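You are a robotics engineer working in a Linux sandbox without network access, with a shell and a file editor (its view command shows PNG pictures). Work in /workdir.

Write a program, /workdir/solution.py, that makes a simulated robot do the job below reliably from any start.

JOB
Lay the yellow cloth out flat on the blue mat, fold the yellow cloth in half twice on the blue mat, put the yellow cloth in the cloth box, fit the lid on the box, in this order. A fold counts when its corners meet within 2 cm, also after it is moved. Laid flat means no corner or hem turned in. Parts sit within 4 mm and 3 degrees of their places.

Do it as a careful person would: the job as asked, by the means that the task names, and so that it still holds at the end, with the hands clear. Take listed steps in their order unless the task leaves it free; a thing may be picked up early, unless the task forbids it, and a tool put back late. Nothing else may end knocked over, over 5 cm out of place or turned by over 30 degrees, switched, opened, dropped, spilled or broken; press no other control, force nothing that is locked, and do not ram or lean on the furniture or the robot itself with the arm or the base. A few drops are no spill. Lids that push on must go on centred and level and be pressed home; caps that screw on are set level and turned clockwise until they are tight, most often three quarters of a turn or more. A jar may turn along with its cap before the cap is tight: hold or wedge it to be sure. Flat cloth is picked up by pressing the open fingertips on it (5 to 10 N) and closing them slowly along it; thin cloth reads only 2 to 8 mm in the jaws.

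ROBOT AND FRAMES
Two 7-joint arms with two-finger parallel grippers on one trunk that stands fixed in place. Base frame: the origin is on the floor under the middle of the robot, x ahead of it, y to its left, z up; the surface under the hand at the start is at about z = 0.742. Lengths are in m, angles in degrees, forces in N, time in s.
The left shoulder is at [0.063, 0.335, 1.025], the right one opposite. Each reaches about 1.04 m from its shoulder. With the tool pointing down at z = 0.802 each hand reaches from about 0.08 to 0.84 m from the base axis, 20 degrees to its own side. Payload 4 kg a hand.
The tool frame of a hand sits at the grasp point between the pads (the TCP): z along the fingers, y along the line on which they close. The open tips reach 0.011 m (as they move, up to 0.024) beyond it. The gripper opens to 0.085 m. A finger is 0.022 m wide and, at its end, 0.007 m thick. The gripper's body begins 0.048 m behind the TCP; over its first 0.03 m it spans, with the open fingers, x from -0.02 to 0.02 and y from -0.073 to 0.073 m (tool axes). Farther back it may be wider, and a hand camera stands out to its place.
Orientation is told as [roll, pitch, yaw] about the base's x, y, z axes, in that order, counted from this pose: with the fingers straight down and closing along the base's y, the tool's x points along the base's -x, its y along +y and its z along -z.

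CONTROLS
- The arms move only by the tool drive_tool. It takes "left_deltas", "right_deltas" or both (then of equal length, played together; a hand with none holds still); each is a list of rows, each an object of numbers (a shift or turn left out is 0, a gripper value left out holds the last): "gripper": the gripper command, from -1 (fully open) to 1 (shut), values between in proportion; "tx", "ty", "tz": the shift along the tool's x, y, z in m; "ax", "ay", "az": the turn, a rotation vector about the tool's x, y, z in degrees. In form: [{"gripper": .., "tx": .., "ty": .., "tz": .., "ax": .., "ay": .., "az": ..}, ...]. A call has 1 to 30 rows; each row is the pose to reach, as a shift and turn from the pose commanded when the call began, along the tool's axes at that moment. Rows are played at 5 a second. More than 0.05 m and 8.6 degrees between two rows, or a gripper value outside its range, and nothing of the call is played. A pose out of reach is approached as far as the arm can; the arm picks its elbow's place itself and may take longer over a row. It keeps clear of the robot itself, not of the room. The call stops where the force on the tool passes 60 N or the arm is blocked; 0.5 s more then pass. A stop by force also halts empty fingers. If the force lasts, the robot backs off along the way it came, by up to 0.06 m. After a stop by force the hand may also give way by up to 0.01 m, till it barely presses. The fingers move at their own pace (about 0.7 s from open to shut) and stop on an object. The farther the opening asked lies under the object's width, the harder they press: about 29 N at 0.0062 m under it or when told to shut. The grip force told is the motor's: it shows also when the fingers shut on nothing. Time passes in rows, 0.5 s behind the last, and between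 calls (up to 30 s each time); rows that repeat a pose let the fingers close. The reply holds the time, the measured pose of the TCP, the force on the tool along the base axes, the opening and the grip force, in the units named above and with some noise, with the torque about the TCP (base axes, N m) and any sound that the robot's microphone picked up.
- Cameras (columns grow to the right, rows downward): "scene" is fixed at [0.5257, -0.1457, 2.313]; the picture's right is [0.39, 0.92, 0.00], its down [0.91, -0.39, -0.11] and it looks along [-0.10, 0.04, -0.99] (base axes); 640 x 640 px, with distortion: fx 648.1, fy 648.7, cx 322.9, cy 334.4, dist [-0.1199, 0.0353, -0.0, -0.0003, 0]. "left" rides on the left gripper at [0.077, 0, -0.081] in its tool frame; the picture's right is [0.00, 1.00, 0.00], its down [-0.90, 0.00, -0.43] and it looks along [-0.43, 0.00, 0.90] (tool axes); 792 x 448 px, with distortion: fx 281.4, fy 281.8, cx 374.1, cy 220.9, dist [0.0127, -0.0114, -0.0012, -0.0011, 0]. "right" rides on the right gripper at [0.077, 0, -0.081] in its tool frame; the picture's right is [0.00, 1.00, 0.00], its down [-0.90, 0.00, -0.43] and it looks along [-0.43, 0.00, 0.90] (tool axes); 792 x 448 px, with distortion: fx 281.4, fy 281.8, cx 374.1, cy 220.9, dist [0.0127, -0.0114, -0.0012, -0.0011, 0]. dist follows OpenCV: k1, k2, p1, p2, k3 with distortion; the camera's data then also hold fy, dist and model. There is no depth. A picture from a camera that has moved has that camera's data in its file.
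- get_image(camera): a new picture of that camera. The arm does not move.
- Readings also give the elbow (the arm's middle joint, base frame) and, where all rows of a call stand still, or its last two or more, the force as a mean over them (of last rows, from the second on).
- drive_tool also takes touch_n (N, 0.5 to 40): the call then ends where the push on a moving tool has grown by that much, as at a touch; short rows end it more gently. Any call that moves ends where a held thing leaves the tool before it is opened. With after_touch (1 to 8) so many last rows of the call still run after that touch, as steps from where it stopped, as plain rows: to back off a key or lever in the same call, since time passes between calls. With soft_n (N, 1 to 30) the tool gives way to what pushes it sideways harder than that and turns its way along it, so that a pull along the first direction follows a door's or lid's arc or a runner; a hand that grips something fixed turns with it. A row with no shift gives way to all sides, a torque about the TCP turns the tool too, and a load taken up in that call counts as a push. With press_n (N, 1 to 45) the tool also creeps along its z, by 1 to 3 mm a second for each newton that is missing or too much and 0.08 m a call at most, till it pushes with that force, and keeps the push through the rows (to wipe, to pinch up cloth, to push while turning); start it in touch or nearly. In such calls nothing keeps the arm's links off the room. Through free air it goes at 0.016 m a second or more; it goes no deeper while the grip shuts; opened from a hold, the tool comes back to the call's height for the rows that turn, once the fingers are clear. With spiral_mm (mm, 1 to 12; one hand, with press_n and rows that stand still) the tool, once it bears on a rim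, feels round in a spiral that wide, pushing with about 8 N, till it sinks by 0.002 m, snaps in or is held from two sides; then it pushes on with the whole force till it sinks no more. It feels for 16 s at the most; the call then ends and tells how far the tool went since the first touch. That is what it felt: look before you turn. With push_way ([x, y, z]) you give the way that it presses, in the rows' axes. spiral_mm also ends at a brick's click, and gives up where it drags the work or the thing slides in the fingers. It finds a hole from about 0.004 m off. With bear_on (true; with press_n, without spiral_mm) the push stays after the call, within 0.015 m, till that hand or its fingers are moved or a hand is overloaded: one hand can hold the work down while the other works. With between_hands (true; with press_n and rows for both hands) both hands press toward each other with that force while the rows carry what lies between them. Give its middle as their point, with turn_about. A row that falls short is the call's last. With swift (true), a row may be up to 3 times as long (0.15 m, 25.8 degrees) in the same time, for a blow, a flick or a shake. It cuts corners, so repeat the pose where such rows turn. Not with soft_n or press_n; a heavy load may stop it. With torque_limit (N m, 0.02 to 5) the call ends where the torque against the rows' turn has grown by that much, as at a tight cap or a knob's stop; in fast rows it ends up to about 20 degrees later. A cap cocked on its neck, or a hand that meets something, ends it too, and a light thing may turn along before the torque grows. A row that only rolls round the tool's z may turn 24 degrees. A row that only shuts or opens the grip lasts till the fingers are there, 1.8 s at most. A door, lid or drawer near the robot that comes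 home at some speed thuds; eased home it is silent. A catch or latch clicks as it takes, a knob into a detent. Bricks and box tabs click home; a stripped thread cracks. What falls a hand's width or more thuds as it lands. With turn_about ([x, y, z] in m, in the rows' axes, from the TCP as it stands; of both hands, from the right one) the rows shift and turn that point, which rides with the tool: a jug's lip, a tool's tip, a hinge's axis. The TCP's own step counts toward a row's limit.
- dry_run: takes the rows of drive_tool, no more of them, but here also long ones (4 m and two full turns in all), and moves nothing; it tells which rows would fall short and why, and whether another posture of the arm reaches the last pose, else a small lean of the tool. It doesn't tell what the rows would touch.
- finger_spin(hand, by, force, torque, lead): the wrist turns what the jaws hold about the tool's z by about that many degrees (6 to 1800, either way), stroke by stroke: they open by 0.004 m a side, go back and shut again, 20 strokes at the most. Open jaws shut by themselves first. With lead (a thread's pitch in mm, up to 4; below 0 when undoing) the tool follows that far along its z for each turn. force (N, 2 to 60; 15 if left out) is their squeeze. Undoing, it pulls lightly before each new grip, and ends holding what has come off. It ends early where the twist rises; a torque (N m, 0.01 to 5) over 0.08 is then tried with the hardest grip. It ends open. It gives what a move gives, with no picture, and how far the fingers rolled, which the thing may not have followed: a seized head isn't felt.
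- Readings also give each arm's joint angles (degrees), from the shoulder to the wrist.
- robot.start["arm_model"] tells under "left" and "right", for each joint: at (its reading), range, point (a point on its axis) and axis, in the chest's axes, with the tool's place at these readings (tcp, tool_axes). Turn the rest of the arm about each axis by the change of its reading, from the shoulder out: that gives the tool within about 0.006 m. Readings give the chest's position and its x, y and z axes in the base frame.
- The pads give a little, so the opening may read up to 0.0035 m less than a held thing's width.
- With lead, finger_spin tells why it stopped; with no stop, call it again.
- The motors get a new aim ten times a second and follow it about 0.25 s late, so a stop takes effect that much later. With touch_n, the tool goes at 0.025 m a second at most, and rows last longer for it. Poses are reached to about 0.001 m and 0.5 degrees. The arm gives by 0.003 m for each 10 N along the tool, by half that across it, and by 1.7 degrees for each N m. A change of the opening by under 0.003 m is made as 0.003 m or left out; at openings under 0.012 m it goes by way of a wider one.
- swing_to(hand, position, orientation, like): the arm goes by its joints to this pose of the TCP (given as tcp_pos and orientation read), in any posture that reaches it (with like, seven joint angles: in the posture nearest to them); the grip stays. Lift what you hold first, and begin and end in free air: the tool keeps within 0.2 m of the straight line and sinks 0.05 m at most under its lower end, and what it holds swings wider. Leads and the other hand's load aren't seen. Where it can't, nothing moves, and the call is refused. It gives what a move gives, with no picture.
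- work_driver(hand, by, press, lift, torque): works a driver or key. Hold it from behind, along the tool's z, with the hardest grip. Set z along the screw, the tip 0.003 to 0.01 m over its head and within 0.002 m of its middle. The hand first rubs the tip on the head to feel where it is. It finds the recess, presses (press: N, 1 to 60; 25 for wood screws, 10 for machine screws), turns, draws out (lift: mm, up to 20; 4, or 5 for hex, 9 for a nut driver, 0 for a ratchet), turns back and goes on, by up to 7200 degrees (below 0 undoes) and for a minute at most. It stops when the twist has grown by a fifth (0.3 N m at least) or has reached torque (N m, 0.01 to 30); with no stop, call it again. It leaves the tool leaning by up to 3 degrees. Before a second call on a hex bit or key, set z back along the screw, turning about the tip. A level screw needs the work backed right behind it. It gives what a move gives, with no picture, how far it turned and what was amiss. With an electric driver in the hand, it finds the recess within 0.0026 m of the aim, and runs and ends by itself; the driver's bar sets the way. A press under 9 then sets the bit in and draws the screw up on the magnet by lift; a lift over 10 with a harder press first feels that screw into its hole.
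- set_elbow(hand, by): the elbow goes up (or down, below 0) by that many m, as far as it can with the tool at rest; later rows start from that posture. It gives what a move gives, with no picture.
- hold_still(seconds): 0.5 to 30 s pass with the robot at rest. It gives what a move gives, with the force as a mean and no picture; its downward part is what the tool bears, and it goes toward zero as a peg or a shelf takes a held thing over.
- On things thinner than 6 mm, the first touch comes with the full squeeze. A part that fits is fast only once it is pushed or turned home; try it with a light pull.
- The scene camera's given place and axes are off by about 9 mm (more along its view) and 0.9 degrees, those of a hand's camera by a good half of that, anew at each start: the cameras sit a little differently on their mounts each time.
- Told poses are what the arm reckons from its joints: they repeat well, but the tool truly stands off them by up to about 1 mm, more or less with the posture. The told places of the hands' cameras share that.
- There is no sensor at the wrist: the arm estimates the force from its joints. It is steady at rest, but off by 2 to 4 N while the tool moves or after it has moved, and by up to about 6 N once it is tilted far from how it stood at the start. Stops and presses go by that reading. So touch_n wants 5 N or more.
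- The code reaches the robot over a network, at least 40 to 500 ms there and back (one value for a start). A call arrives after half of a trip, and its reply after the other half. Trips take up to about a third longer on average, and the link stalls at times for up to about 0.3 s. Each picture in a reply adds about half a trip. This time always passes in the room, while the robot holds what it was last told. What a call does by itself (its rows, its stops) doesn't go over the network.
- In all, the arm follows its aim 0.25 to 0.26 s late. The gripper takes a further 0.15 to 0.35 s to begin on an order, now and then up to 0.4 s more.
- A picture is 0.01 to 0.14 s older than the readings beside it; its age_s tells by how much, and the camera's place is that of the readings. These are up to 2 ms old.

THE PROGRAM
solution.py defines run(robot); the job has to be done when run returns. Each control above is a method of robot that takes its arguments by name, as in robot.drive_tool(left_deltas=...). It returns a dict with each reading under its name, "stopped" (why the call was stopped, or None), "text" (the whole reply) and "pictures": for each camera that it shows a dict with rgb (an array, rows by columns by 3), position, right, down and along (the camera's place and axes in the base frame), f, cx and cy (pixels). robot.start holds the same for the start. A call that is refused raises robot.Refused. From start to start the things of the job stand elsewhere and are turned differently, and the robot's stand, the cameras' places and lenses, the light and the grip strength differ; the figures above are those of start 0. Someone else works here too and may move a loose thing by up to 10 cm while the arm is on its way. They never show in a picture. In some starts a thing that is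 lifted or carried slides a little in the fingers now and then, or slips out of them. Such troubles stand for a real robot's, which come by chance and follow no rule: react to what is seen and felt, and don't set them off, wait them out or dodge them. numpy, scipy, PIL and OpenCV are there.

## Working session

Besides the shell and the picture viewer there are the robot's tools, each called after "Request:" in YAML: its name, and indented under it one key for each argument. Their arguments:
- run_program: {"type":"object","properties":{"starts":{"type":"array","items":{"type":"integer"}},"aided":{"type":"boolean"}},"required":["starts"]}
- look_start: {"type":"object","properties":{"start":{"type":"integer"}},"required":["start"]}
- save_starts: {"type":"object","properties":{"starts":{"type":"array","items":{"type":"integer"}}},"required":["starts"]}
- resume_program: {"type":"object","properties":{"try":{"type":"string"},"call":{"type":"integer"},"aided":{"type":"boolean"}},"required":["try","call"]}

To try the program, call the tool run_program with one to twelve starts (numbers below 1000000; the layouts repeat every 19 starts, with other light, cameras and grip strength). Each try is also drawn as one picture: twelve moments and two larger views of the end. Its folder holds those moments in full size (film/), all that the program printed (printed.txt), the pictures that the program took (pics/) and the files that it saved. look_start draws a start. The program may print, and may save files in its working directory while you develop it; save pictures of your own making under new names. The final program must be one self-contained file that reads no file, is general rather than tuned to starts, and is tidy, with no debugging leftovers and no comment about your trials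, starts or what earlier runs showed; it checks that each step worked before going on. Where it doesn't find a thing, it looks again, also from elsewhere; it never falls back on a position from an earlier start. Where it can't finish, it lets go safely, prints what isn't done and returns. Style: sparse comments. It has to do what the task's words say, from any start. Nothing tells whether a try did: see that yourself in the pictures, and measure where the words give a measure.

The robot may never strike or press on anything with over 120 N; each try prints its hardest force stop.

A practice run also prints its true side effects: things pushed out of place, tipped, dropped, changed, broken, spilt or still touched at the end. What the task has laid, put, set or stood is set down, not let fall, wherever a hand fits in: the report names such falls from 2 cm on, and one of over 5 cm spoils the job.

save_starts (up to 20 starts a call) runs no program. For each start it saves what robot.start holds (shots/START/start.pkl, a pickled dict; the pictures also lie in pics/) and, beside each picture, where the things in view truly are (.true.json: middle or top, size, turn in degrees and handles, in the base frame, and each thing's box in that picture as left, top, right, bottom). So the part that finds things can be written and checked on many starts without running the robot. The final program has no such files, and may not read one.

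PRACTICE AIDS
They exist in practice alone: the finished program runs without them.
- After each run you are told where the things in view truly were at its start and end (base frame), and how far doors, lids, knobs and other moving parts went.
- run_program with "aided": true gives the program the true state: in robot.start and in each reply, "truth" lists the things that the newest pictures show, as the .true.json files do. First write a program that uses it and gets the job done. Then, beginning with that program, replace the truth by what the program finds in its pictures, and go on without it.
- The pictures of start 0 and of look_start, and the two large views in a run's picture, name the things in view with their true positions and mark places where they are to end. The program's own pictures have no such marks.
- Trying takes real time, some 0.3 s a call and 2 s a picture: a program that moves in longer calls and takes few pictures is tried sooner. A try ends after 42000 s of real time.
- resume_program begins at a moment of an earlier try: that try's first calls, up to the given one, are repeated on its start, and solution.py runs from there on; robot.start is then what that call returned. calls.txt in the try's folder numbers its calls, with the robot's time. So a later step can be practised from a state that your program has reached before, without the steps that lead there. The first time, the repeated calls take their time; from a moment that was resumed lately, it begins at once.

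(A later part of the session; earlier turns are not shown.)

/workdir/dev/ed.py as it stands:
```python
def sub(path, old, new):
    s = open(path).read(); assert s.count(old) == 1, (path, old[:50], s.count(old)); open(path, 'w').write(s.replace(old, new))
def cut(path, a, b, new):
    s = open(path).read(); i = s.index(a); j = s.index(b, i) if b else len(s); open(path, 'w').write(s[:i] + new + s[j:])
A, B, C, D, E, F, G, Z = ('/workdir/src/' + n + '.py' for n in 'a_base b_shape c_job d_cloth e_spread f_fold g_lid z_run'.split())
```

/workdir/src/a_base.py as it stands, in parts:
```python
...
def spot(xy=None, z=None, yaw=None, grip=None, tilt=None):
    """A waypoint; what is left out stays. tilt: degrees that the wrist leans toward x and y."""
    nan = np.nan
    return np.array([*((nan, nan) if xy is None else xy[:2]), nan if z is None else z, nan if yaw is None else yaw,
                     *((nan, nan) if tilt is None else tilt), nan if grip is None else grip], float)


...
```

```bash
cd /workdir && cat src/e_spread.py
```

```text
    # ------------------------------------------------------------ laying the cloth flat

    def lay(self):
        """Lift the cloth, draw it taut and drag it down over the mat. Returns whether it has come down as a whole sheet.

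        Such a sheet is drawn on till the held hem is past the table's edge, where its pleat can drop out."""
        way = unit(self.arms.at["left"][:2] - self.arms.at["right"][:2])

        def aloft(gap):
            return {h: spot([-0.03, self.middle] + SIDE[h] * way * gap / 2, 0.37) for h in HANDS}

        self.move_pair([{h: self.rise(h, 0.1) for h in HANDS}, aloft(max(0.17, self.gap() - 0.01))])
        if way[1] < 0.9:
            self.move_pair([aloft(0.34)], 0.004, touch_n=5)
        self.move_pair([self.pair(0.06, 0.37, np.clip(self.gap() - 0.01, 0.17, 0.27))])
        self.move_pair([self.pair(0.06, 0.37, 0.42)], 0.004, touch_n=5)
        gap = self.gap() - 0.005
        dbg("gap", gap, self.held); _A[0] = 0; snap(self, "taut")  #DBG
        self.move_pair([self.pair(x, z, gap) for x, z in [(0.14, 0.37)] * 4 + [(0.125, 0.35), (-0.17, 0.13)]], 0.025)
        band = Grid((0, self.middle - 0.14), (0.04, self.middle + 0.14), 0.004)
        share = band.share([self.look(h) for h in HANDS], is_yellow)
        whole = np.nansum(share) > 0.95 * max(np.isfinite(share).sum(), share.size / 3)
        dbg("WHOLE", whole, "%.2f %.2f" % (np.nanmean(share), np.isfinite(share).mean())); dbg_truth(self.frame)  #DBG
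        self.move_pair([self.pair(TABLE_EDGE + (-0.035 if whole else 0.06), 0.025, gap)], 0.025)
        return whole

    @staticmethod
    def side_tips(shape, held):
        """Places on the sides of the drawn-out cloth, first those that stick out most."""
        distance = norm(shape.outline - held)
        aside = across(unit(shape.outline[np.argmax(distance)] - held))
        flank = sorted(shape.outline[abs(distance - 0.26) < 0.03], key=lambda xy: xy @ aside)
        tips = [c for c in shape.corners() if 0.19 < norm(c.xy - held) < 0.35] + [shape.hem_near(xy) for xy in flank[:1] + flank[-1:]]
        return sorted(tips, key=lambda c: -abs((c.xy - held) @ aside) - 0.15 * c.score)

    @staticmethod
    def neighbours(shape, held):
        """The square corners that have hung lowest."""
        return [c for c in shape.corners() if c.score > 0.65 and c.inward[0] < -0.6 and c.xy[0] > held[0] + 0.06]

    def open_out(self, shape):
        """Draw the cloth out by one corner; lay it from that corner and a tip, then from the corner that this lays bare."""
        options = [(c, self.plan_hold("left", c)) for c in shape.corners()]
        options = [option for option in options if option[1]]
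        if not options:
            return self.fetch(shape)
        corner, hold = max(options, key=lambda option: option[0].score + 2 * norm(option[0].xy - shape.centre))
        self.park("right")
        self.pinch({"left": corner}, {"left": hold})
        self.trail("left")
        for candidates in (self.side_tips, self.neighbours):
            self.move(left=spot(tilt=(0, 22)))
            left = self.arms.at["left"]
            for corner in candidates(self.survey_with("right"), left[:2]):
                hold = self.plan_hold("right", corner, left[:2])
                if hold and self.arms.clearance({"left": left, "right": self.over(corner, hold)}) > 0:
                    dbg("pick", corner.xy, corner.score, hold)  #DBG
                    break
            else:
                break
            self.pinch({"right": corner}, {"right": hold})
            if self.lay():
                break
            self.unhand(["right"])
        self.unhand(list(self.held))

    def fetch(self, shape):
        """Pinch the cloth where it is easiest to reach, also in the box, and bring it to the middle of the mat."""
        room = np.minimum(cv2.distanceTransform(shape.mask.astype(np.uint8), cv2.DIST_L2, 3) * shape.grid.cell, 0.035)
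        ease = np.minimum(room, abs(self.box.distance(shape.grid.xy)) - 0.015) - 0.02 * norm(shape.grid.xy - [-0.08, self.middle])
        xy = shape.grid.xy[np.unravel_index(np.argmax(ease), ease.shape)]
        hand = "left" if xy[1] > self.middle else "right"
        self.park(OTHER[hand])
        self.travel({hand: spot(xy, 0.1, self.easy_yaw(hand, xy, 60), 0.05, (0, 0))}, 0.1)
        self.arms.move({hand: spot(z=-0.018)}, 0.004, touch_n=6)
        self.held[hand] = self.arms.at[hand][3]
        self.slide_fingers([hand], 0, 0.003)
        self.move(0.03, **{hand: spot(z=0.36)})
        self.trail(hand)
        self.unhand([hand])

    def edge_to_lift(self, shape):
        """The best two neighbouring corners and their holds, by hand; None if no two show."""
        options = []
        for left, right in permutations([c for c in shape.corners() if c.score > (0.6 if shape.cover > 0.85 else SQUARE)], 2):
            along = unit(left.xy - right.xy)
            inner = across(along) * np.sign((shape.centre - left.xy) @ across(along))
            if (0.26 < norm(left.xy - right.xy) < 0.37 and along[1] > -0.3
                    and left.inward @ unit(inner - along) > 0.88 and right.inward @ unit(inner + along) > 0.88):
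                corners = {"left": left, "right": right}
                holds = {h: self.plan_hold(h, corners[h], corners[OTHER[h]].xy) for h in HANDS}
                if all(holds.values()) and self.arms.clearance({h: self.over(corners[h], holds[h]) for h in HANDS}) > 0.005:
                    options.append((min(left.score, right.score) - sum(hold.cost for hold in holds.values()) / 2000, corners, holds))
        return max(options, key=lambda option: option[0])[1:] if options else None

    @staticmethod
    def far_corners(shape):
        """The two far corners by hand, if the cloth lies in its full width and hangs over the table's edge."""
        slab = shape.rectangle()
        if shape.overhangs() and slab.size[0] > 0.22 and 0.32 < slab.size[1] < 0.39 and shape.cover * CLOTH ** 2 > 0.9 * slab.size.prod():
            ways = {h: heading(slab.yaw + 45 * SIDE[h]) for h in HANDS}
            return {h: Corner(shape.outline[np.argmax(shape.outline @ way)], -way, 0.0) for h, way in ways.items()}
        return None

    @staticmethod
    def slack_diagonal(shape):
        """Where four square corners show, the two that lie across the shorter diagonal, by hand; else None."""
        corners = sorted([c for c in shape.corners()[:4] if c.score > 0.72], key=lambda c: bearing(c.xy - shape.centre))
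        if len(corners) < 4 or shape.cover < 0.8:
            return None
        ends = min((corners[::2], corners[1::2]), key=lambda ends: norm(ends[0].xy - ends[1].xy))
        if 0.012 < CLOTH * 2 ** 0.5 - norm(ends[0].xy - ends[1].xy) < 0.09:
            return dict(zip(HANDS, sorted(ends, key=lambda c: -c.xy[1])))
        return None

    def drag(self, corners, shifts):
        """Press the shut fingertips on two corners and move them through these shifts."""
        places = {h: c.xy + 0.026 * c.inward for h, c in corners.items()}
        self.travel({h: spot(xy, 0.06, self.easy_yaw(h, xy, 10), 0, (0, 0)) for h, xy in places.items()})
        self.touch(HANDS)
        self.move(0.01, **{h: [spot(z=self.arms.at[h][2] - 0.0012)] + [spot(xy + shift) for shift in shifts[h]] + [spot()] for h, xy in places.items()})
        self.move(0.02, **{h: spot(z=0.06) for h in HANDS})

    def stretch(self, corners):
        span = corners["left"].xy - corners["right"].xy
        self.drag(corners, {h: [SIDE[h] * unit(span) * (CLOTH * 2 ** 0.5 - norm(span)) / 2] for h in HANDS})

    def draw_in(self, corners):
        """Draw the far hem taut and on, till the whole cloth is on the mat."""
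        span = corners["left"].xy - corners["right"].xy
        width = min(norm(span) + 0.025, CLOTH + 0.002)
        self.drag(corners, {h: [SIDE[h] * unit(span) * (width - norm(span)) / 2, [FAR_HEM, self.middle + SIDE[h] * width / 2] - c.xy]
                            for h, c in corners.items()})

    def spread(self, shape):
        """Work on the cloth till it lies flat."""
        lays = stretches = 0
        for _ in range(24):
            far, diagonal = self.far_corners(shape), self.slack_diagonal(shape)
            try:
                if self.box.distance(shape.centre) < 0.03:
                    self.fetch(shape)
                elif far and stretches < 2:
                    dbg("STEP draw")  #DBG
                    stretches += 1
                    self.draw_in(far)
                elif diagonal and stretches < 3:
                    dbg("STEP stretch")  #DBG
                    stretches += 1
                    self.stretch(diagonal)
                elif lays < (4 if shape.cover > 0.6 else 2) and (edge := self.edge_to_lift(shape)):
                    dbg("STEP edge", "%.0f" % bearing(edge[0]["left"].xy + edge[0]["right"].xy - 2 * shape.centre)); dbg(edge[1])  #DBG
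                    lays, stretches = lays + 1, 0
                    self.pinch(*edge)
                    self.lay()
                    self.unhand(HANDS)
                else:
                    dbg("STEP open")  #DBG
                    lays = stretches = 0
                    self.open_out(shape)
            except Trouble as trouble:
                dbg("TROUBLE", trouble)  #DBG
                self.let_go()
            shape = self.survey()
            if shape.folded(0):
                return shape
        raise Trouble("the cloth does not lie flat")
```

```bash
cd /workdir && cat src/f_fold.py src/g_lid.py src/z_run.py src/dbg.py
```

```text
    # ------------------------------------------------------------ folding

    def edge_under(self, hand, xy, out, length=CLOTH):
        """The middle of a straight edge, as it is seen from close by."""
        shape, axes = Shape([self.look(hand)]), np.array([out, across(out)])
        local = (shape.outline - xy) @ axes.T
        beside = local[abs(local[:, 0] + 0.035) < 0.025, 1]
        parts = local[(abs(local) < [0.025, 0.04]).all(1), 0], beside[abs(beside - length / 2) < 0.025], beside[abs(beside + length / 2) < 0.025]
        dbg_map("edge", self, shape.views, [xy], [shape.outline]); dbg("edge", hand, [round(float(np.median(p)), 4) if len(p) else None for p in parts])  #DBG
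        if min(map(len, parts)) < 6:
            raise Trouble("the cloth is no longer where it was seen")
        hem, one_end, other_end = map(np.median, parts)
        return xy + np.array([hem + shape.grid.cell / 2, (one_end + other_end) / 2]) @ axes

    def ends_beside(self, hand, inward):
        """How far the cloth reaches on either side of the fingers."""
        view, xy = self.look(hand), self.arms.at[hand][:2]
        line = np.arange(0.12, 0.2, 0.001)[:, None] * across(inward)
        strips = [xy + np.linspace(0, 0.016, 5)[:, None, None] * inward + side * line for side in (1, -1)]
        return [0.12 + 0.001 * np.median(is_yellow(view.sample(at_height(strip, 0.003))[0]).sum(1)) for strip in strips]

    def pinch_ridge(self, thinnest=0):
        """Pinch up a ridge from one hand to the other. Returns whether it runs through the middle of all layers.

        If not, it is smoothed out again. thinnest: the least that the right hand has to hold."""
        empty = HANDS
        for press in (0.0022, 0.0026, 0.003):
            empty = self.pinch_here(empty, press)
            if not empty:
                break
            self.move(**{h: [spot(z=0.035), spot(grip=PINCH)] for h in empty})
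        else:
            raise Trouble("the cloth could not be pinched")
        snap(self, "pinch")  #DBG
        ends = np.array([self.ends_beside(h, unit(self.arms.at[OTHER[h]][:2] - self.arms.at[h][:2])) for h in HANDS])
        dbg("ENDS", ends)  #DBG
        if np.ptp(ends, axis=1).max() < 0.02 and ends.sum(1).max() < CLOTH - 0.008 and self.arms.width("right") > thinnest:
            return True
        dbg("TROUBLE uneven")  #DBG
        self.release(PINCH + 0.015)
        return False

    def fold(self, centre, way):
        """Lift the ridge till both halves hang from it, and lay them down together along way."""
        start = dict(self.arms.at)
        span = start["left"][:2] - start["right"][:2]
        turn = wrap(bearing(across(way)) - bearing(span), 360)

        def at(ahead, z, grip=None):
            return {h: spot(centre + ahead * way + SIDE[h] * (norm(span) / 2 + 0.001) * across(way), z, s[3] + turn, grip,
                            turn_z(turn)[:2, :2] @ s[4:6]) for h, s in start.items()}

        self.move_pair([{h: spot(z=0.185) for h in HANDS}, at(-0.16, 0.185)], 0.02)
        snap(self, "hang")  #DBG
        self.move_pair([at(*point) for point in ((-0.16, 0.17), (-0.12, 0.148), (-0.03, 0.08), (0.02, 0.03), (0.065, 0.011))], 0.015)
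        self.held = {}
        ends = [at(0.077, 0.012, 0.03), at(0.092, 0.012, 0.06), at(0.115, 0.012), at(0.115, 0.07)]
        self.move(0.01, **{h: [end[h] for end in ends] for h in HANDS})

    def fold_once(self, slab):
        """Halve the cloth and leave it askew, so that the arms pass each other at the second fold."""
        outs = {h: heading(slab.yaw + 90 * SIDE[h]) for h in HANDS}
        edges = {h: slab.centre + out * slab.size[1] / 2 for h, out in outs.items()}
        self.travel({h: spot(edges[h] - FROM_HEM * outs[h], 0.09, slab.yaw + 90 * SIDE[h], PINCH, (0, 0)) for h in HANDS})
        self.move(**{h: spot(self.edge_under(h, edges[h], outs[h]) - FROM_HEM * outs[h], 0.04) for h in HANDS})
        if self.pinch_ridge():
            centre = np.array([max(-0.04, self.frame.from_base([0.43, 0, 0])[0]), self.middle + 0.01])
            askew = np.clip(self.bearing_from_shoulder("left", centre + [0.02, 0.14]) + 40, 10, 35)
            _A[0] = askew  #DBG
            self.fold(centre, heading(askew))

    def bare_lower_layer(self, crease, hem, out):
        """Drag the upper layer toward the crease till a strip of the lower one shows. Returns the middle of that strip's hem."""
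        start, first, drawn = crease - 0.05 * out, hem, 0.012
        self.move(left=spot(start, 0.03))
        self.touch(["left"])
        z = self.arms.at["left"][2] - 0.0008
        for _ in range(5):
            self.move(0.004, left=[spot(z=z), spot(start + drawn * out)])
            hem = self.edge_under("right", hem, -out)
            strip = drawn - (hem - first) @ out
            dbg("STRIP", drawn, strip); snap(self, "drag")  #DBG
            if strip > 0.005:
                break
            drawn += 0.008 - max(strip, 0)
        self.move(0.02, left=spot(z=0.08))
        return hem

    def fold_again(self, slab):
        """Fold across the first crease. At the open edge the fingers bear on the lower layer, which brings the upper one along."""
        out = heading(slab.yaw)
        crease, hem = (slab.centre + side * out * slab.size[0] / 2 for side in (1, -1))
        self.travel({"left": spot(crease - FROM_HEM * out, 0.08, slab.yaw + 180, PINCH, 4 * out),
                     "right": spot(hem - 0.01 * out, 0.08, slab.yaw, PINCH, (0, 0))})
        hem = self.bare_lower_layer(crease, self.edge_under("right", hem, -out), out)
        self.move(left=spot(hem + (CLOTH / 2 - FROM_HEM) * out))
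        crease = self.edge_under("left", hem + CLOTH / 2 * out, out)
        self.move(0.025, left=spot(crease - FROM_HEM * out, 0.025), right=spot(hem + 0.0127 * out, 0.016, tilt=-14 * out))
        snap(self, "bare")  #DBG
        if self.pinch_ridge(FOUR_LAYERS):
            self.fold(slab.centre - 0.05 * across(out), -across(out))

    def stow(self, slab):
        """Gather all layers at the second crease and lay the cloth in the box."""
        body = heading(slab.yaw + 90)
        edge = slab.centre - body * slab.size[1] / 2
        self.park("left")
        self.measure_box()
        self.travel({"right": spot(edge + 0.03 * body, 0.09, slab.yaw - 180, 0.065, (0, 0))})
        seen = Shape([self.look("right")]).hem_near(edge)
        if norm(seen.xy - edge) > 0.008:
            raise Trouble("the cloth is no longer where it was seen")
        self.move(0.03, right=spot(seen.xy + 0.0275 * body, 0.05, tilt=-1.5 * body))
        self.pinch_here(["right"], 0.004, body, thickest=0.02)
        snap(self, "gather")  #DBG
        if self.arms.width("right") < FOUR_LAYERS:
            self.release(0.07, body)
            raise Trouble("the fingers did not gather all layers")
        box, body = self.box, heading(self.box.yaw + 90)
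        self.move(0.02, right=[spot(z=0.18), spot(box.centre + 0.105 * body, yaw=box.yaw - 180, tilt=-1.5 * body)])
        self.check_holds()
        self.move(0.015, right=[spot(box.centre + way * body, z) for way, z in ((0.105, 0.13), (0.075, 0.11), (0.01, 0.055), (-0.03, 0.02))])
        self.check_holds()
        self.release(0.07, body)
        self.move(0.02, right=[spot(box.centre - 0.053 * body, grip=0), spot(z=0.035)])
        self.move(0.008, right=[spot(box.centre - 0.06 * body, 0.012), spot(z=0.03)])
        _A[0] = 0  #DBG

    def cloth_in_box(self):
        """Whether the cloth lies in the box, still folded."""
        self.measure_box()
        try:
            shape = Shape([self.look("right")], 0.007)
        except Trouble:
            return False
        dbg_shape(self, shape, "boxed"); snap(self, "boxed")  #DBG
        slab = shape.rectangle()
        return self.box.distance(shape.outline).max() < 0 and abs(slab.size - CLOTH / 2).max() < 0.018 and shape.misfit(slab) < 0.025

    # ------------------------------------------------------------ box and lid

    def look_down(self, hand, xy):
        self.travel({hand: self.viewpoint(hand, xy, 0.27)}, 0.11)
        return self.look(hand)

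    def measure_box(self):
        for aside in ((0, 0), (0.05, 0.05), (-0.03, -0.06)):
            view = self.look_down("right", self.box.centre + aside)
            box = locate_box([view], self.lid)
            if box and fit_slabs([(box, [view], whiteness, 0.15)])[0] > 0.6:
                self.box = box
                dbg("measure box", box.centre, box.yaw, box.size); dbg_truth(self.frame, "cloth box")  #DBG
                return
        raise Trouble("the box is not in sight")

    def find_knob(self, hand):
        """Look for the lid's knob from above; it may be on the mat or on the box."""
        for xy in (self.lid.centre, np.array([-0.05, 0.3 * SIDE[hand]]), np.array([-0.05, self.middle])):
            knob = locate_knob(self.look_down(hand, xy))
            if knob is not None:
                self.lid.centre = knob
                dbg("find knob", knob); dbg_truth(self.frame, "box lid"); dbg_state(self)  #DBG
                return
        raise Trouble("the lid is not in sight")

    def knob_under(self, hand, top):
        """Where the knob is, seen from just above it."""
        grid = Grid(self.lid.centre - 0.07, self.lid.centre + 0.07, 0.001)
        view = self.look(hand)
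        green = np.nan_to_num(grid.share([view], is_green, top)).astype(np.float32)
        fits = cv2.filter2D(green, -1, disc(16), borderType=cv2.BORDER_CONSTANT)
        if fits.max() < 0.8:
            raise Trouble("the lid is no longer where it was seen")
        places = grid.xy[fits > fits.max() - 0.03]
        return places[np.argmax(norm(places - view.pose()[0][:2]))]

    def take_lid(self, hand):
        """Grip the knob and lift the lid a little."""
        arms, xy = self.arms, self.lid.centre
        toward = self.bearing_from_shoulder(hand, xy)
        yaws = [toward + SIDE[hand] * turn for turn in (75, 180)]
        stances = [(yaw, tilt) for yaw, tilt in ((yaw, arms.level_tilt(hand, xy, yaw)) for yaw in yaws) if tilt is not None]
        if not stances:
            raise Trouble("the lid is out of reach")
        yaw, tilt = min(stances, key=lambda stance: round(norm(stance[1]) / 8))
        top = KNOB_HEIGHT
        if self.box.distance(xy) < 0.7 * LID:
            self.travel({hand: spot(xy, 0.1, yaw, 0, tilt)}, 0.11)
            arms.move({hand: spot(z=top - 0.005)}, 0.005, touch_n=5)
            top = max(top, arms.tip(hand)[2])
        self.travel({hand: spot(xy, top + 0.05, yaw, OPEN, tilt)}, 0.11)
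        for height in (0.02, 0.005):
            self.move(**{hand: spot(xy, top + height)})
            before, xy = xy, self.knob_under(hand, top)
            dbg("knob", xy, top)  #DBG
        if norm(xy - before) > 0.006:
            raise Trouble("the lid is no longer where it was seen")
        if arms.move({hand: [spot(xy), spot(z=top - KNOB_HEIGHT + KNOB_GRIP)]}, 0.005, touch_n=8):
            raise Trouble("the fingers met the knob")
        self.move(**{hand: spot(grip=0)})
        self.move(0.01, **{hand: spot(z=arms.at[hand][2] + 0.012)})
        self.check_knob(hand)

    def check_knob(self, hand):
        self.lid.centre = self.arms.at[hand][:2].copy()
        if not 0.027 < self.arms.width(hand) < 0.036:
            raise Trouble("the knob is not in the fingers")

    def lid_waypoint(self, hand, xy, yaw):
        """Where the hand has to go so that the lid, as it now sits in the fingers, has this place and yaw."""
        view, at = self.look(hand), self.arms.at[hand]
        z = at[2] - KNOB_GRIP + LID_HEIGHT
        grid = Grid(at[:2] - 0.25, at[:2] + 0.25, 0.004)
        lid = Slab(*best_rectangle(grid, grid.share([view], is_pale, z), (LID, LID), range(-45, 45, 2), norm(grid.xy - at[:2]) < 0.005)[:2], LID, z, z)
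        quality = fit_slabs([(lid, [view], whiteness, 0.15)])[0]
        dbg("held", lid.centre, lid.yaw, lid.size[0], quality); dbg_truth(self.frame, "box lid")  #DBG
        turn = wrap(yaw - lid.yaw, 90)
        return spot(xy, yaw=at[3] + turn, tilt=turn_z(turn)[:2, :2] @ at[4:6])

    def open_hand(self, hand, width=OPEN):
        """Open the hand; if it holds the lid, lower that first till it rests."""
        arms = self.arms
        if arms.at[hand][6] == 0 and arms.width(hand) > 0.02:
            arms.move({hand: spot(z=KNOB_GRIP - 0.004)}, 0.004, touch_n=6)
        self.move(**{hand: spot(grip=max(width, arms.at[hand][6]))})

    def carry_lid(self, xy):
        """Bring the lid to xy on the mat, square to the box."""
        for _ in range(5):
            hand = "left" if max(xy[1], self.lid.centre[1]) > self.middle + 0.1 else "right"
            try:
                self.park(OTHER[hand])
                self.take_lid(hand)
                self.move(0.025, **{hand: self.lid_waypoint(hand, xy, self.box.yaw)})
                self.check_knob(hand)
            except Trouble as trouble:
                dbg("TROUBLE", trouble)  #DBG
                pass
            self.open_hand(hand)
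            self.find_knob(hand)
            if norm(self.lid.centre - xy) < 0.025:
                return
        raise Trouble("the lid could not be moved")

    def seat_lid(self):
        """Set the held lid into the box's mouth and press it home."""
        arms, box = self.arms, self.box
        home = KNOB_GRIP + BOX_HEIGHT - LID_PLUG
        self.move(0.02, right=self.lid_waypoint("right", box.centre + unit(self.lid.centre - box.centre) * 0.33, box.yaw))
        self.move(0.02, right=[spot(z=home + 0.02), spot(box.centre)])
        for twist in (0, 0, 1, -1):
            self.check_knob("right")
            self.move(0.005, right=self.lid_waypoint("right", box.centre, box.yaw + twist))
            arms.move({"right": spot(z=home - 0.008)}, 0.003, touch_n=6)
            if arms.tip("right")[2] > home + 0.0028:
                arms.feel_round("right")
            dbg("seat", arms.tip("right"), home)  #DBG
            if arms.tip("right")[2] < home + 0.0028:
                arms.move({"right": spot(z=home - 0.012)}, 0.002, touch_n=15)
                return
            self.move(0.005, right=spot(z=home + 0.018))
        self.move(0.005, right=self.lid_waypoint("right", box.centre, box.yaw))

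    def lid_sits(self):
        """Press on two opposite corners of the lid and feel whether both are down on the rim."""
        heights = []
        for corner in self.box.corners()[::2]:
            xy = self.box.centre + 0.75 * (corner - self.box.centre)
            self.travel({"right": spot(xy, 0.1, self.easy_yaw("right", xy), 0, (0, 0))}, 0.1)
            self.move(right=spot(z=0.068))
            self.arms.move({"right": spot(z=0.035)}, 0.002, touch_n=6)
            heights.append(self.arms.tip("right")[2] - (BOX_HEIGHT + LID_HEIGHT - LID_PLUG))
        dbg("heights", np.array(heights))  #DBG
        return max(map(abs, heights)) < 0.003

    def fit_lid(self):
        for _ in range(3):
            self.carry_lid(np.array([-0.07, self.middle]))
            try:
                self.park("left")
                self.measure_box()
                self.take_lid("right")
                self.seat_lid()
            except Trouble as trouble:
                dbg("TROUBLE", trouble)  #DBG
                pass
            self.open_hand("right")
            self.find_knob("right")
            if norm(self.lid.centre - self.box.centre) < 0.025 and self.lid_sits():
                return
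        raise Trouble("the lid does not sit on the box")

    # ------------------------------------------------------------ all steps in order

    def pack_cloth(self):
        """Go on from whatever state the cloth is seen in, till it lies folded in the box."""
        folds = 0
        for _ in range(16):
            shape = self.survey()
            folds = next((n for n in (folds, folds - 1) if n > 0 and shape.folded(n)), 0)
            if not shape.folded(folds):
                self.done = 0
                shape = self.spread(shape)
            self.done = folds + 1
            dbg("STEP", STEPS[self.done])  #DBG
            try:
                (self.fold_once, self.fold_again, self.stow)[folds](shape.folded(folds))
            except Trouble as trouble:
                dbg("TROUBLE", trouble)  #DBG
                self.let_go()
            if folds == 2 and self.cloth_in_box():
                self.done = 4
                return
            folds = min(folds + 1, 2)
        raise Trouble("the cloth does not stay folded")

    def work(self):
        self.get_ready()
        self.carry_lid(LID_PARK)
        self.pack_cloth()
        self.fit_lid()
        self.done = 5

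    def withdraw(self):
        for step in (self.let_go, lambda: self.park("left"), lambda: self.park("right")):
            with suppress(Trouble, self.robot.Refused):
                step()


def run(robot):
    robot = DbgRobot(robot)  #DBG
    job = Job(robot)
    try:
        job.work()
    except (Trouble, robot.Refused) as trouble:
        print(f"Not done: {', '.join(STEPS[job.done:])} ({trouble}).")
    except Exception:  #DBG
        dbg(_tb.format_exc()); print(_tb.format_exc()[-60:]); return  #DBG
    job.withdraw()
    job.look("right"); dbg("END", job.done); dbg_truth(job.frame, "box lid"); dbg_truth(job.frame, "cloth box")  #DBG

import time as _time, json as _json, traceback as _tb
_log = open("log.txt", "w")
_T = {}
_N = [0]
_LIMIT = [300]
def dbg(*a):
    print(*[np.round(x, 4).tolist() if isinstance(x, (np.ndarray, float)) else x for x in a], file=_log, flush=True)
def dbg_note(reply):
    for t in reply.get("truth") or []:
        _T[t["name"] + (" top" if "top" in t and t["name"] != "blue mat" else "")] = t
def dbg_move(arms, track, options):
    r = arms.reply
    for h in track:
        dbg(f"    #{_N[0]} t={r['clock']:.1f} {h[0]}", arms.tip(h), "err %.4f" % norm(arms.measured(h)[0] - arms.aim[h][0]), "yaw %.0f" % arms.at[h][3],
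            "F", np.round(arms.force(h), 1), "w", r[h + "_grip_width"], r[h + "_grasp_force"], "q", np.round(r[h + "_joint angles"]).astype(int).tolist(), (r["stopped"] or "")[:110])
    extra = [l for l in r["text"].split("\n") if "sound" in l or "reach" in l or "heard" in l]
    if extra: dbg("    !!", extra)
def dbg_truth(frame, what="yellow cloth"):
    t = _T.get(what)
    if t is None: return None
    if what == "yellow cloth":
        k = frame.from_base(np.array(t["own_corners"]))
        dbg("  TRUE cloth", np.round(k, 3), "open", t["lies_open"], "top %.3f" % (t["top_z"] - TABLE_Z), "gaps", [int(1000 * d) for d in sorted(norm(k[i] - k[j]) for i in range(4) for j in range(i)) if d < 0.12]); return k
    c = frame.from_base(np.array(t.get("centre", t.get("top"))))
    dbg("  TRUE", what, c, "yaw %.1f" % wrap(t["yaw"] - bearing(frame.axes[:, 0]), 90), "tilt", t.get("tilt")); return c
class DbgRobot:
    def __init__(self, robot):
        self._r, self.start, self.Refused = robot, robot.start, robot.Refused
        dbg_note(robot.start)
    def __getattr__(self, name):
        def call(**kw):
            _N[0] += 1
            if _N[0] > _LIMIT[0]: raise RuntimeError("call limit")
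            rep = getattr(self._r, name)(**kw); dbg_note(rep); return rep
        return call
def dbg_map(name, job, views, marks=(), lines=(), low=(-0.3, -0.3), high=(0.26, 0.36)):
    if name == "boxed": low, high = (-0.3, -0.68), (0.26, -0.02)
    g = Grid(low, high, 0.001); ims = []
    for v in views:
        rgb, clear = v.sample(at_height(g.xy, 0)); im = np.ascontiguousarray((rgb * np.where(clear, 1, 0.5)[..., None])[..., ::-1].astype(np.uint8))
        px = lambda p: tuple(int(round(x)) for x in ((np.asarray(p)[:2] - g.low) / g.cell)[::-1])
        for l in lines: cv2.polylines(im, [np.array([px(p) for p in l])], True, (0, 0, 255), 1)
        for i, m in enumerate(marks): cv2.circle(im, px(m), 5, (0, 0, 255) if i == 0 else (255, 0, 255), 1)
        ims.append(im)
    cv2.imwrite(f"m{_N[0]:03d}_{name}.jpg", np.hstack(ims), [1, 92])
_S = {}
def dbg_state(job):
    sl = lambda x: [x.centre.tolist(), x.yaw]
    _S[_N[0]] = dict(origin=job.frame.origin.tolist(), axes=job.frame.axes.tolist(), mounts={k: v.tolist() for k, v in job.mounts.items()},
                     lid=sl(job.lid), box=sl(job.box), held={h: float(x) for h, x in job.held.items()})
    _json.dump(_S, open("state.json", "w"))
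def dbg_resume(robot):
    """A job as it stood in an earlier try (RESUME is put in by build.py)."""
    robot = DbgRobot(robot); _N[0] = RESUME["call"]
    start = dict(robot.start)
    if "left_tcp_pos" not in start: start = dict(robot._r.hold_still(seconds=0.5)); _N[0] += 1
    start["arm_model"] = RESUME["arm_model"]; robot.start = start
    job = Job(robot)
    job.frame.origin, job.frame.axes = np.array(RESUME["origin"]), np.array(RESUME["axes"])
    for k, v in RESUME["mounts"].items(): job.mounts[k][:] = v
    job.lid = Slab(*RESUME.get("lid", [LID_PARK, 0]), LID, LID_HEIGHT, LID_HEIGHT)
    job.box = Slab(*RESUME.get("box", [[-0.046, -0.344], 0]), BOX, 0.002, BOX_HEIGHT)
    job.held = dict(RESUME.get("held", {}))
    for h in HANDS:
        job.arms.at[h][3] = 130 * SIDE[h]
        if job.arms.width(h) < 0.01: job.arms.at[h][6] = 0
    job.arms.adopt()
    return job
def dbg_shape(job, shape, name, marks=None):
    cs = shape.corners(); dbg_state(job)
    r = shape.rectangle()
    dbg(f"[{_N[0]}]", name, "cover %.3f" % shape.cover, "rect %.3fx%.3f yaw %.0f misfit %.3f" % (*r.size, r.yaw, shape.misfit(r)), "corners", [(np.round(c.xy, 3).tolist(), round(bearing(c.inward)), round(c.score, 2)) for c in cs])
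    dbg_truth(job.frame)
    dbg_map(name, job, shape.views, marks if marks is not None else [c.xy for c in cs], [shape.outline])
def snap(job, name, hands=("right",)):
    for h in hands:
        v = job.look(h); cv2.imwrite(f"r{_N[0]:03d}_{name}_{h[0]}.jpg", v.rgb[..., ::-1].astype(np.uint8), [1, 92])
    dbg_state(job); t = _T.get("yellow cloth")
    if t is None: return
    k = job.frame.from_base(np.array(t["own_corners"])) @ turn_z(_A[0])
    dbg("--", _N[0], name, " ".join("(%d %d %d)" % tuple(np.round(p * 1000)) for p in k), "top %d" % (1000 * (t["top_z"] - TABLE_Z)), "gaps", [int(1000 * d) for d in sorted(norm(k[i] - k[j]) for i in range(4) for j in range(i)) if d < 0.12])
_A = [23]
```

```bash
cd /workdir && ls; ls dev; cat dev/x17.py; cat dev/k.sh; cat build.py; grep -h "gaps \[.*,.*,.*,.*\]" $(ls -d */035_start{5,8}* 2>/dev/null | sed 's/$/\/log.txt/') | tail -20
```

```text
build.py
dev
loc
log.txt
pics
runs
shots
solution.py
src
start0
arm.py
c.sh
c_job_old.py
clear.py
corner.py
e1.py
e2.py
e3.py
e4.py
e5.py
e6.py
ed.py
ev.sh
f2.py
folds.py
geo.py
grabs.py
k.sh
kin.py
l2.sh
lg.sh
lib0.py
maps.py
mock.py
mont.py
off.py
pick.py
picks.py
plan.py
posture.py
raw.py
seq.py
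sides.py
sm.sh
snaps.py
src_v1
src_v2
src_v3
x1.py
x10.py
x11.py
x12.py
x13.py
x14.py
x15.py
x16.py
x17.py
x2.py
x3.py
x4.py
x5.py
x6.py
x7.py
x8.py
x9.py
x9_m3.py
zoom.py

def run(robot):
    job = dbg_resume(robot); arms = job.arms; _LIMIT[0] = _N[0] + 150
    try:
        slab = job.survey().rectangle(); _A[0] = slab.yaw
        job.fold_again(slab)
        shape = job.survey()
        if shape.folded(2):
            job.stow(shape.folded(2)); dbg(job.cloth_in_box())
    except Exception:
        dbg(_tb.format_exc()); print(_tb.format_exc()[-60:])
grep -E "^--|STRIP|GRIP|ENDS|TROUBLE|Error|Trouble|^edge|^\[" /workdir/runs/$1/log.txt | sed 's/corners.*//' | cut -c1-${2:-130}
import sys, re, glob, json, pickle
final = '--final' in sys.argv
mains = [a for a in sys.argv[1:] if not a.startswith('--')]
parts = sorted(glob.glob('/workdir/src/[a-z]_*.py'))
parts += mains
text = ''.join(open(p).read() for p in parts)
if final:
    text = ''.join(l for l in text.splitlines(True) if '#DBG' not in l)
else:
    extra = open('/workdir/src/dbg.py').read()
    for a in sys.argv:
        if a.startswith('--resume='):
            run, call = a[9:].split(':'); call = int(call)
            st = json.load(open(f'/workdir/runs/{run}/state.json'))
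            if 'origin' not in st: st = st[str(max([int(k) for k in st if int(k) <= call + 2] or [min(map(int, st))]))]
            am = pickle.load(open('/workdir/shots/%d/start.pkl' % (int(run.split('start')[1]) % 19), 'rb'))['arm_model']
            st.update(call=call, arm_model={h: {'point': [list(map(float, p)) for p in am[h]['point']]} for h in ('left', 'right')})
            extra += 'RESUME = ' + repr(st) + '\n'
    text = text.replace('\nclass Trouble(', extra + '\nclass Trouble(', 1)
compile(text, 'solution.py', 'exec')
open('/workdir/solution.py', 'w').write(text)
print(len(text.splitlines()), 'lines')
-- 143 hang (-97 174 20) (-92 168 20) (-93 141 29) (-92 186 28) top 203 gaps [8, 15, 19, 28, 34, 45]
  TRUE cloth [[-0.136, 0.053, 0.003], [-0.128, 0.053, 0.001], [-0.127, 0.039, 0.001], [-0.133, 0.051, 0.005]] open 0.26 top 0.021 gaps [4, 7, 8, 14, 14, 17]
-- 159 gather (-102 102 3) (-96 101 2) (-100 87 1) (-100 95 5) top 57 gaps [6, 7, 8, 9, 14, 15]
  TRUE cloth [[-0.136, 0.052, 0.003], [-0.129, 0.052, 0.001], [-0.127, 0.038, 0.001], [-0.13, 0.044, 0.005]] open 0.24 top 0.042 gaps [7, 8, 8, 10, 14, 17]
-- 172 boxed (-103 104 3) (-96 101 1) (-100 87 1) (-100 94 5) top 42 gaps [7, 8, 8, 10, 14, 17]
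  TRUE cloth [[-0.136, 0.052, 0.003], [-0.129, 0.052, 0.001], [-0.127, 0.038, 0.001], [-0.13, 0.044, 0.005]] open 0.24 top 0.042 gaps [7, 8, 8, 10, 14, 17]
-- 192 hang (-64 133 13) (-72 156 21) (-83 166 19) (-83 162 40) top 199 gaps [15, 21, 22, 26, 39, 44]
  TRUE cloth [[-0.093, 0.077, 0.001], [-0.099, 0.072, 0.004], [-0.11, 0.068, 0.006], [-0.104, 0.055, 0.003]] open 0.26 top 0.020 gaps [8, 11, 15, 17, 20, 25]
-- 209 gather (-61 105 1) (-69 102 4) (-81 102 7) (-76 87 4) top 52 gaps [8, 12, 15, 17, 20, 23]
  TRUE cloth [[-0.113, -0.237, 0.005], [-0.124, -0.24, 0.009], [-0.131, -0.241, 0.011], [-0.116, -0.254, 0.01]] open 0.27 top 0.035 gaps [7, 11, 15, 17, 18, 19]
-- 221 boxed (-113 -237 5) (-124 -240 9) (-131 -241 11) (-116 -254 10) top 35 gaps [7, 11, 15, 17, 18, 19]
```

```bash
cd /workdir && cat dev/folds.py; python3 dev/folds.py 040 | cut -c1-220 | head -60
```

```text
# folds.py RUNNO: true corners before and after each fold, in the axes of the outline, mm
import sys,glob,re,numpy as np
for f in sorted(glob.glob(f'/workdir/runs/{sys.argv[1]}*/log.txt'),key=lambda f:int(re.search(r'start(\d+)',f)[1])):
    L=open(f).read().split('\n'); on=False; prev=''; tag=f.split('/')[-2].split('start')[1]; W={}
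    for i,l in enumerate(L):
        m=re.match(r'\s+#(\d+) t=\S+ (\w) .* w ([\d.]+) ([\d.]+) q',l)
        if m: W[m[2]]='%.1f/%.0f'%(float(m[3])*1000,float(m[4]))
        m=re.match(r'\[(\d+)\] (survey|boxed) cover (\S+) rect (\S+)x(\S+) yaw (\S+) misfit (\S+)',l)
        if m and 'TRUE cloth' in L[i+1]:
            k=np.array(eval(re.search(r'\[\[.*\]\]',L[i+1])[0])); a=np.radians(float(m[6])); R=np.array([[np.cos(a),-np.sin(a)],[np.sin(a),np.cos(a)]])
            k[:,:2]=k[:,:2]@R
            prev=f"[{m[1]}] {m[4][2:]}x{m[5][2:]}@{m[6]} "+' '.join('(%d %d %d)'%tuple(p*1000) for p in k)+' '+L[i+1][L[i+1].find('top'):].replace(', ',',')
            if on: print('    ->',prev); on=False
        elif re.match('STEP (the|put)',l): on=True; head=f'{tag} {l[9:15]}'+(' '+prev if 'first' in l else '')
        elif on and l.startswith('TROUBLE') and head: on=False
        elif on and re.match(r'-- \d+ (%s)|TROUBLE|MISS'%(sys.argv[2] if len(sys.argv)>2 else 'pinch|hang|gather'),l):
            if head: print(head); head=''
            print('      ',re.sub(' gaps.*','',l)[:100],W['l'],W['r'])
2 first  [107] 360x356@0 (132 222 3) (136 -134 1) (-220 -135 1) (-224 219 1) top 0.005 gaps []
       -- 117 pinch (111 224 3) (117 -133 1) (-201 -137 1) (-208 220 1) top 30 2.1/33 2.1/33
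       -- 121 hang (-159 237 23) (-184 -117 23) (-188 -116 24) (-188 237 24) top 198 2.1/33 2.1/33
    -> [126] 182x359@22 (-105 241 1) (-105 -117 1) (-111 -116 1) (-113 239 1) top 0.016 gaps [6,8]
2 second
       -- 138 pinch (-97 237 1) (-102 -112 2) (-113 -98 1) (-111 219 1) top 28 1.6/29 2.1/33
       TROUBLE uneven 1.6/29 2.1/33
       -- 160 pinch (-85 235 1) (-91 -114 2) (-102 -98 1) (-98 219 1) top 32 2.1/33 2.1/33
       TROUBLE uneven 2.1/33 2.1/33
       -- 182 pinch (-86 235 1) (-93 -115 2) (-103 -99 1) (-97 218 1) top 28 2.1/33 2.1/33
       TROUBLE uneven 2.1/33 2.1/33
       -- 204 pinch (-78 228 1) (-85 -115 2) (-94 -98 1) (-87 210 1) top 40 2.3/32 2.1/32
       TROUBLE uneven 2.3/32 2.1/32
    -> [214] 186x331@22 (-80 226 1) (-83 -119 2) (-93 -103 1) (-89 209 2) top 0.022 gaps [17,19]
2 first  [245] 359x358@1 (138 218 2) (135 -140 1) (-222 -135 1) (-218 215 1) top 0.005 gaps []
       -- 255 pinch (115 221 2) (118 -138 1) (-204 -141 1) (-205 214 1) top 30 2.1/33 2.1/31
       -- 259 hang (-170 242 22) (-185 -114 21) (-186 -116 22) (-190 237 23) top 198 2.1/32 2.1/31
    -> [264] 182x360@21 (-102 243 1) (-102 -116 2) (-106 -116 4) (-109 235 1) top 0.015 gaps [4,10]
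2 second
       -- 276 pinch (-95 239 1) (-101 -105 2) (-108 -97 3) (-103 221 1) top 26 2.3/33 2.1/33
       TROUBLE uneven 2.3/33 2.1/33
       -- 298 pinch (-98 231 1) (-109 -97 2) (-114 -90 3) (-105 213 1) top 33 2.3/33 2.3/28
       TROUBLE uneven 2.3/33 2.3/28
6 first  [167] 358x356@-0 (134 -133 2) (-221 -129 1) (-220 224 1) (128 219 11) top 0.011 gaps []
       -- 177 pinch (115 -135 2) (-205 -130 1) (-202 227 1) (109 219 11) top 30 2.0/30 2.0/30
       -- 181 hang (-156 -113 24) (-160 -107 23) (-170 246 24) (-147 237 35) top 200 2.0/30 2.0/30
    -> [186] 183x360@33 (-87 -114 1) (-96 -110 1) (-94 245 3) (-83 241 1) top 0.016 gaps [10,10]
6 second
       -- 197 pinch (-80 -113 1) (-96 -95 1) (-96 225 2) (-79 240 1) top 29 1.6/30 2.0/30
       TROUBLE uneven 1.6/30 2.0/30
       -- 219 pinch (-73 -107 1) (-81 -91 1) (-79 222 2) (-63 236 1) top 43 2.4/27 2.0/30
       TROUBLE uneven 2.4/27 2.0/30
       -- 241 pinch (-73 -101 1) (-80 -86 1) (-88 209 2) (-71 225 1) top 41 3.2/12 2.4/30
       TROUBLE uneven 3.2/12 2.4/30
       -- 265 pinch (-83 -85 1) (-88 -67 1) (-98 186 2) (-79 207 1) top 56 2.4/13 2.7/30
       -- 269 hang (-95 156 37) (-101 156 60) (-110 182 59) (-80 160 38) top 225 2.4/13 2.7/30
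    -> [274] 185x191@36 (-90 89 1) (-99 65 1) (-108 80 3) (-75 88 2) top 0.022 gaps [15,17,19,25,33,33]
7 first  [277] 359x357@1 (137 218 3) (-218 215 6) (-222 -137 1) (134 -137 1) top 0.006 gaps []
       -- 287 pinch (116 220 3) (-204 213 6) (-203 -142 1) (118 -135 1) top 30 2.0/41 2.0/41
       -- 291 hang (-154 234 25) (-169 230 24) (-169 -123 22) (-170 -116 26) top 199 2.0/40 2.0/41
    -> [296] 183x359@10 (-102 232 1) (-108 228 7) (-105 -125 2) (-97 -121 1) top 0.015 gaps [8,8]
12 first  [106] 356x356@0 (136 -137 1) (-221 -139 1) (-221 217 1) (132 218 6) top 0.006 gaps []
       -- 116 pinch (115 -139 1) (-205 -140 1) (-204 219 1) (113 217 6) top 30 1.9/31 1.9/31
       -- 120 hang (-153 -113 23) (-167 -114 23) (-173 242 22) (-156 242 25) top 199 1.9/31 1.9/31
    -> [125] 182x360@32 (-90 -114 1) (-97 -116 1) (-98 242 3) (-87 241 1) top 0.016 gaps [7,11]
12 second
       -- 136 pinch (-83 -115 1) (-98 -94 1) (-100 218 1) (-80 239 1) top 33 1.5/30 1.5/31
       TROUBLE uneven 1.5/30 1.5/31
       -- 158 pinch (-87 -100 1) (-98 -82 1) (-99 211 2) (-86 224 1) top 37 3.1/9 2.8/31
       TROUBLE uneven 3.1/9 2.8/31
       -- 182 pinch (-84 -98 1) (-90 -84 1) (-96 213 2) (-84 229 1) top 38 2.5/31 8.7/30
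       -- 186 hang (-32 144 1) (-87 161 29) (-105 172 36) (-14 149 1) top 204 2.5/31 8.7/30
    -> [191] 211x219@34 (-10 129 1) (-80 101 3) (-99 93 1) (12 150 1) top 0.027 gaps [20,32,75,95,105]
12 first  [289] 353x354@-1 (-214 218 2) (-217 -125 8) (136 -133 1) (136 218 1) top 0.008 gaps []
       -- 299 pinch (-196 226 1) (-203 -126 7) (109 -138 1) (120 214 1) top 30 1.9/31 1.9/31
14 first  [193] 355x353@3 (-221 -130 3) (130 -131 1) (134 223 1) (-218 218 1) top 0.007 gaps []
       -- 203 pinch (-197 -144 3) (119 -125 1) (103 229 1) (-214 210 1) top 30 2.1/44 2.1/38
       -- 207 hang (-183 -113 25) (-175 -110 27) (-184 237 29) (-183 238 24) top 199 2.1/43 2.1/38
    -> [212] 181x358@17 (-116 -114 2) (-106 -112 1) (-106 241 5) (-116 238 1) top 0.015 gaps [10,10]
14 second
```

```bash
cd /workdir && ls runs/041_start12/; cat dev/snaps.py; python3 - <<'E'
import cv2,glob,numpy as np
fs=sorted(glob.glob('/workdir/runs/041_start12/r*_r.jpg'))
ims=[cv2.imread(f) for f in fs[:4]]
cv2.imwrite('/tmp/a.png',np.vstack([np.hstack(ims[:2]),np.hstack(ims[2:4])]))
E
```

```text
calls.txt
film
film.png
log.txt
m128_survey.jpg
m130_edge.jpg
m135_edge.jpg
m138_edge.jpg
m142_edge.jpg
m159_survey.jpg
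pics
printed.txt
r136_drag_r.jpg
r139_drag_r.jpg
r144_bare_r.jpg
r150_pinch_r.jpg
r154_hang_r.jpg
solution.py
state.json
# snaps.py RUN [x0 x1 y0 y1 scale]: crops of all raw snaps
import sys,glob,cv2,numpy as np,os
x0,x1,y0,y1,k=map(float,sys.argv[2:7]) if len(sys.argv)>2 else (270,490,130,330,2)
T=[]
for f in sorted(glob.glob(f'/workdir/runs/{sys.argv[1]}/r*'+os.environ.get('PAT','')+'*.jpg')):
    t=cv2.resize(cv2.imread(f)[int(y0):int(y1),int(x0):int(x1)],None,fx=k,fy=k,interpolation=cv2.INTER_CUBIC if k>1 else cv2.INTER_AREA); cv2.putText(t,f.split('/')[-2].split('start')[1]+':'+os.path.basename(f)[1:-4],(2,11),0,0.4,(255,255,255),1); T.append(t)
n=min(len(T),1900//T[0].shape[1]); T+=[T[0]*0]*(-len(T)%n)
cv2.imwrite('/tmp/a.png',np.vstack([np.hstack(T[i:i+n]) for i in range(0,len(T),n)]))
```

View /tmp/a.png

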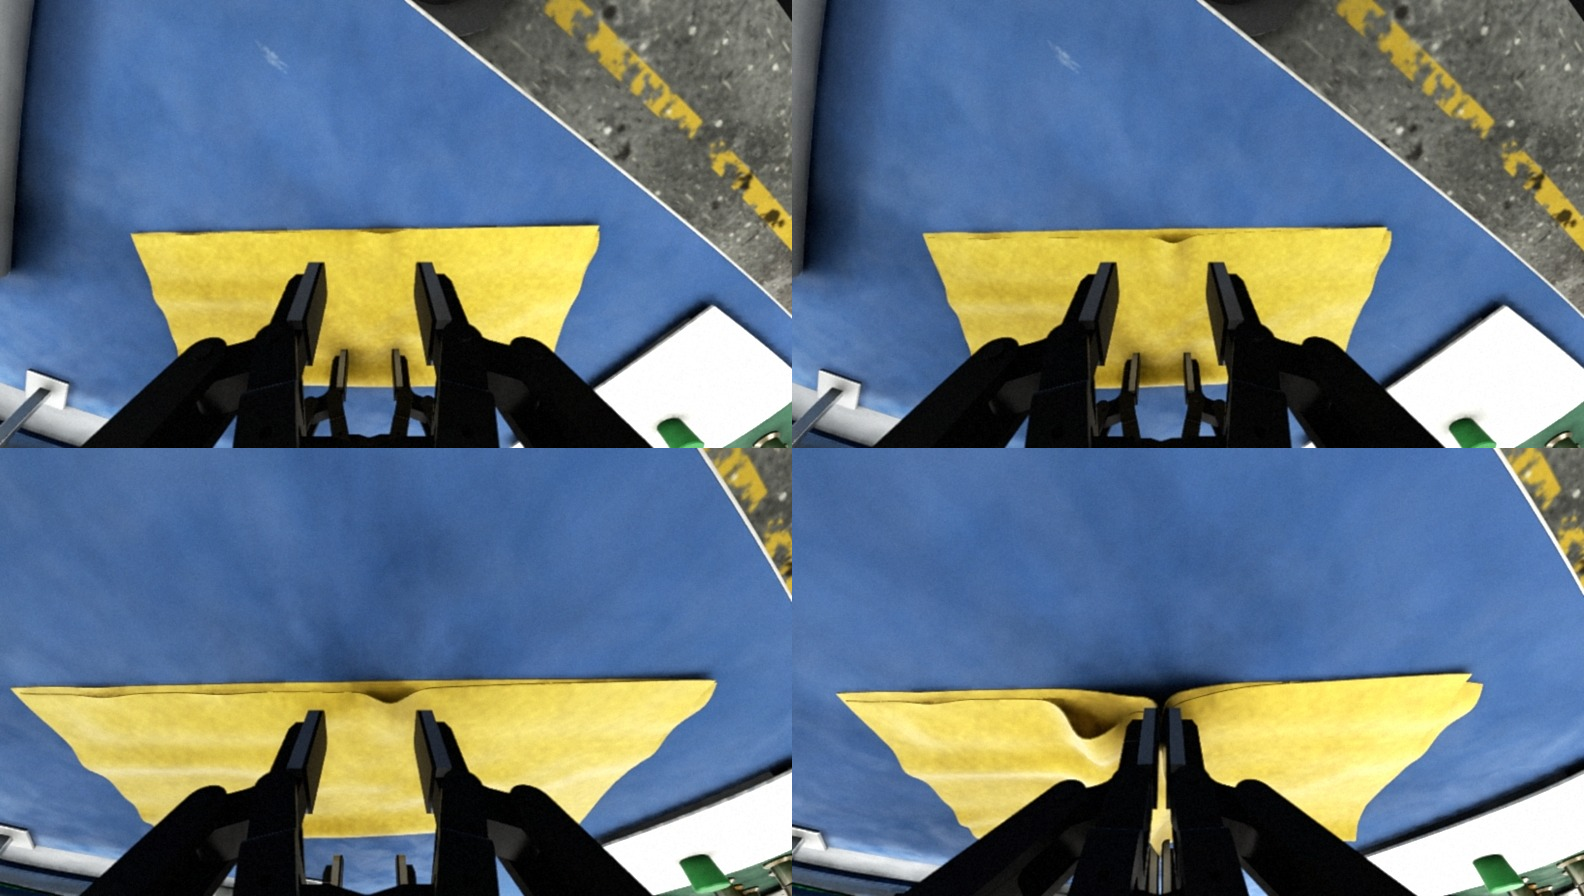

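```bash
cd /workdir && cp -r src dev/src_v4 && python3 - <<'E'
import sys; sys.path.insert(0,'dev')
from ed import *
sub(F,"right=spot(hem + 0.0127 * out, 0.016, tilt=-14 * out))","right=spot(hem + 0.012 * out, 0.016, tilt=-6 * out))")
sub(E,"np.nansum(share) > 0.95 * max","np.nansum(share) > 0.72 * max")
E
python3 build.py dev/x17.py --resume=040_start12:125
```

```text
1505 lines
```

Request:
resume_program:
  try: "040_start12"
  call: 125
  aided: true

```text
start 12: the program ran to its end; ended at 296 s after 44 calls; force stops 0; side effects: none; picture: runs/042_start12/film.png
truly, at the start (base frame, m): yellow cloth middle [0.636, 0.013, 0.762], its own corners [[0.592, 0.039, 0.743], [0.527, -0.019, 0.751], [0.628, -0.054, 0.743], [0.736, 0.151, 0.743]], 27% lying open; blue mat top [0.575, 0.044, 0.742], turned 178.0 degrees; cloth box top [0.514, -0.298, 0.746], turned -92.0 degrees; box lid middle [0.633, 0.344, 0.761], turned 72.0 degrees; cloth box middle [0.514, -0.298, 0.764], turned -92.0 degrees
truly, at the end (base frame, m): yellow cloth middle [0.558, 0.104, 0.744], its own corners [[0.578, -0.084, 0.743], [0.573, -0.08, 0.743], [0.4, 0.203, 0.745], [0.402, 0.212, 0.743]], 48% lying open; blue mat top [0.575, 0.044, 0.742], turned 178.0 degrees; cloth box top [0.514, -0.298, 0.746], turned -92.0 degrees; box lid middle [0.513, 0.473, 0.761], turned 87.0 degrees; cloth box middle [0.514, -0.298, 0.764], turned -92.0 degrees
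```

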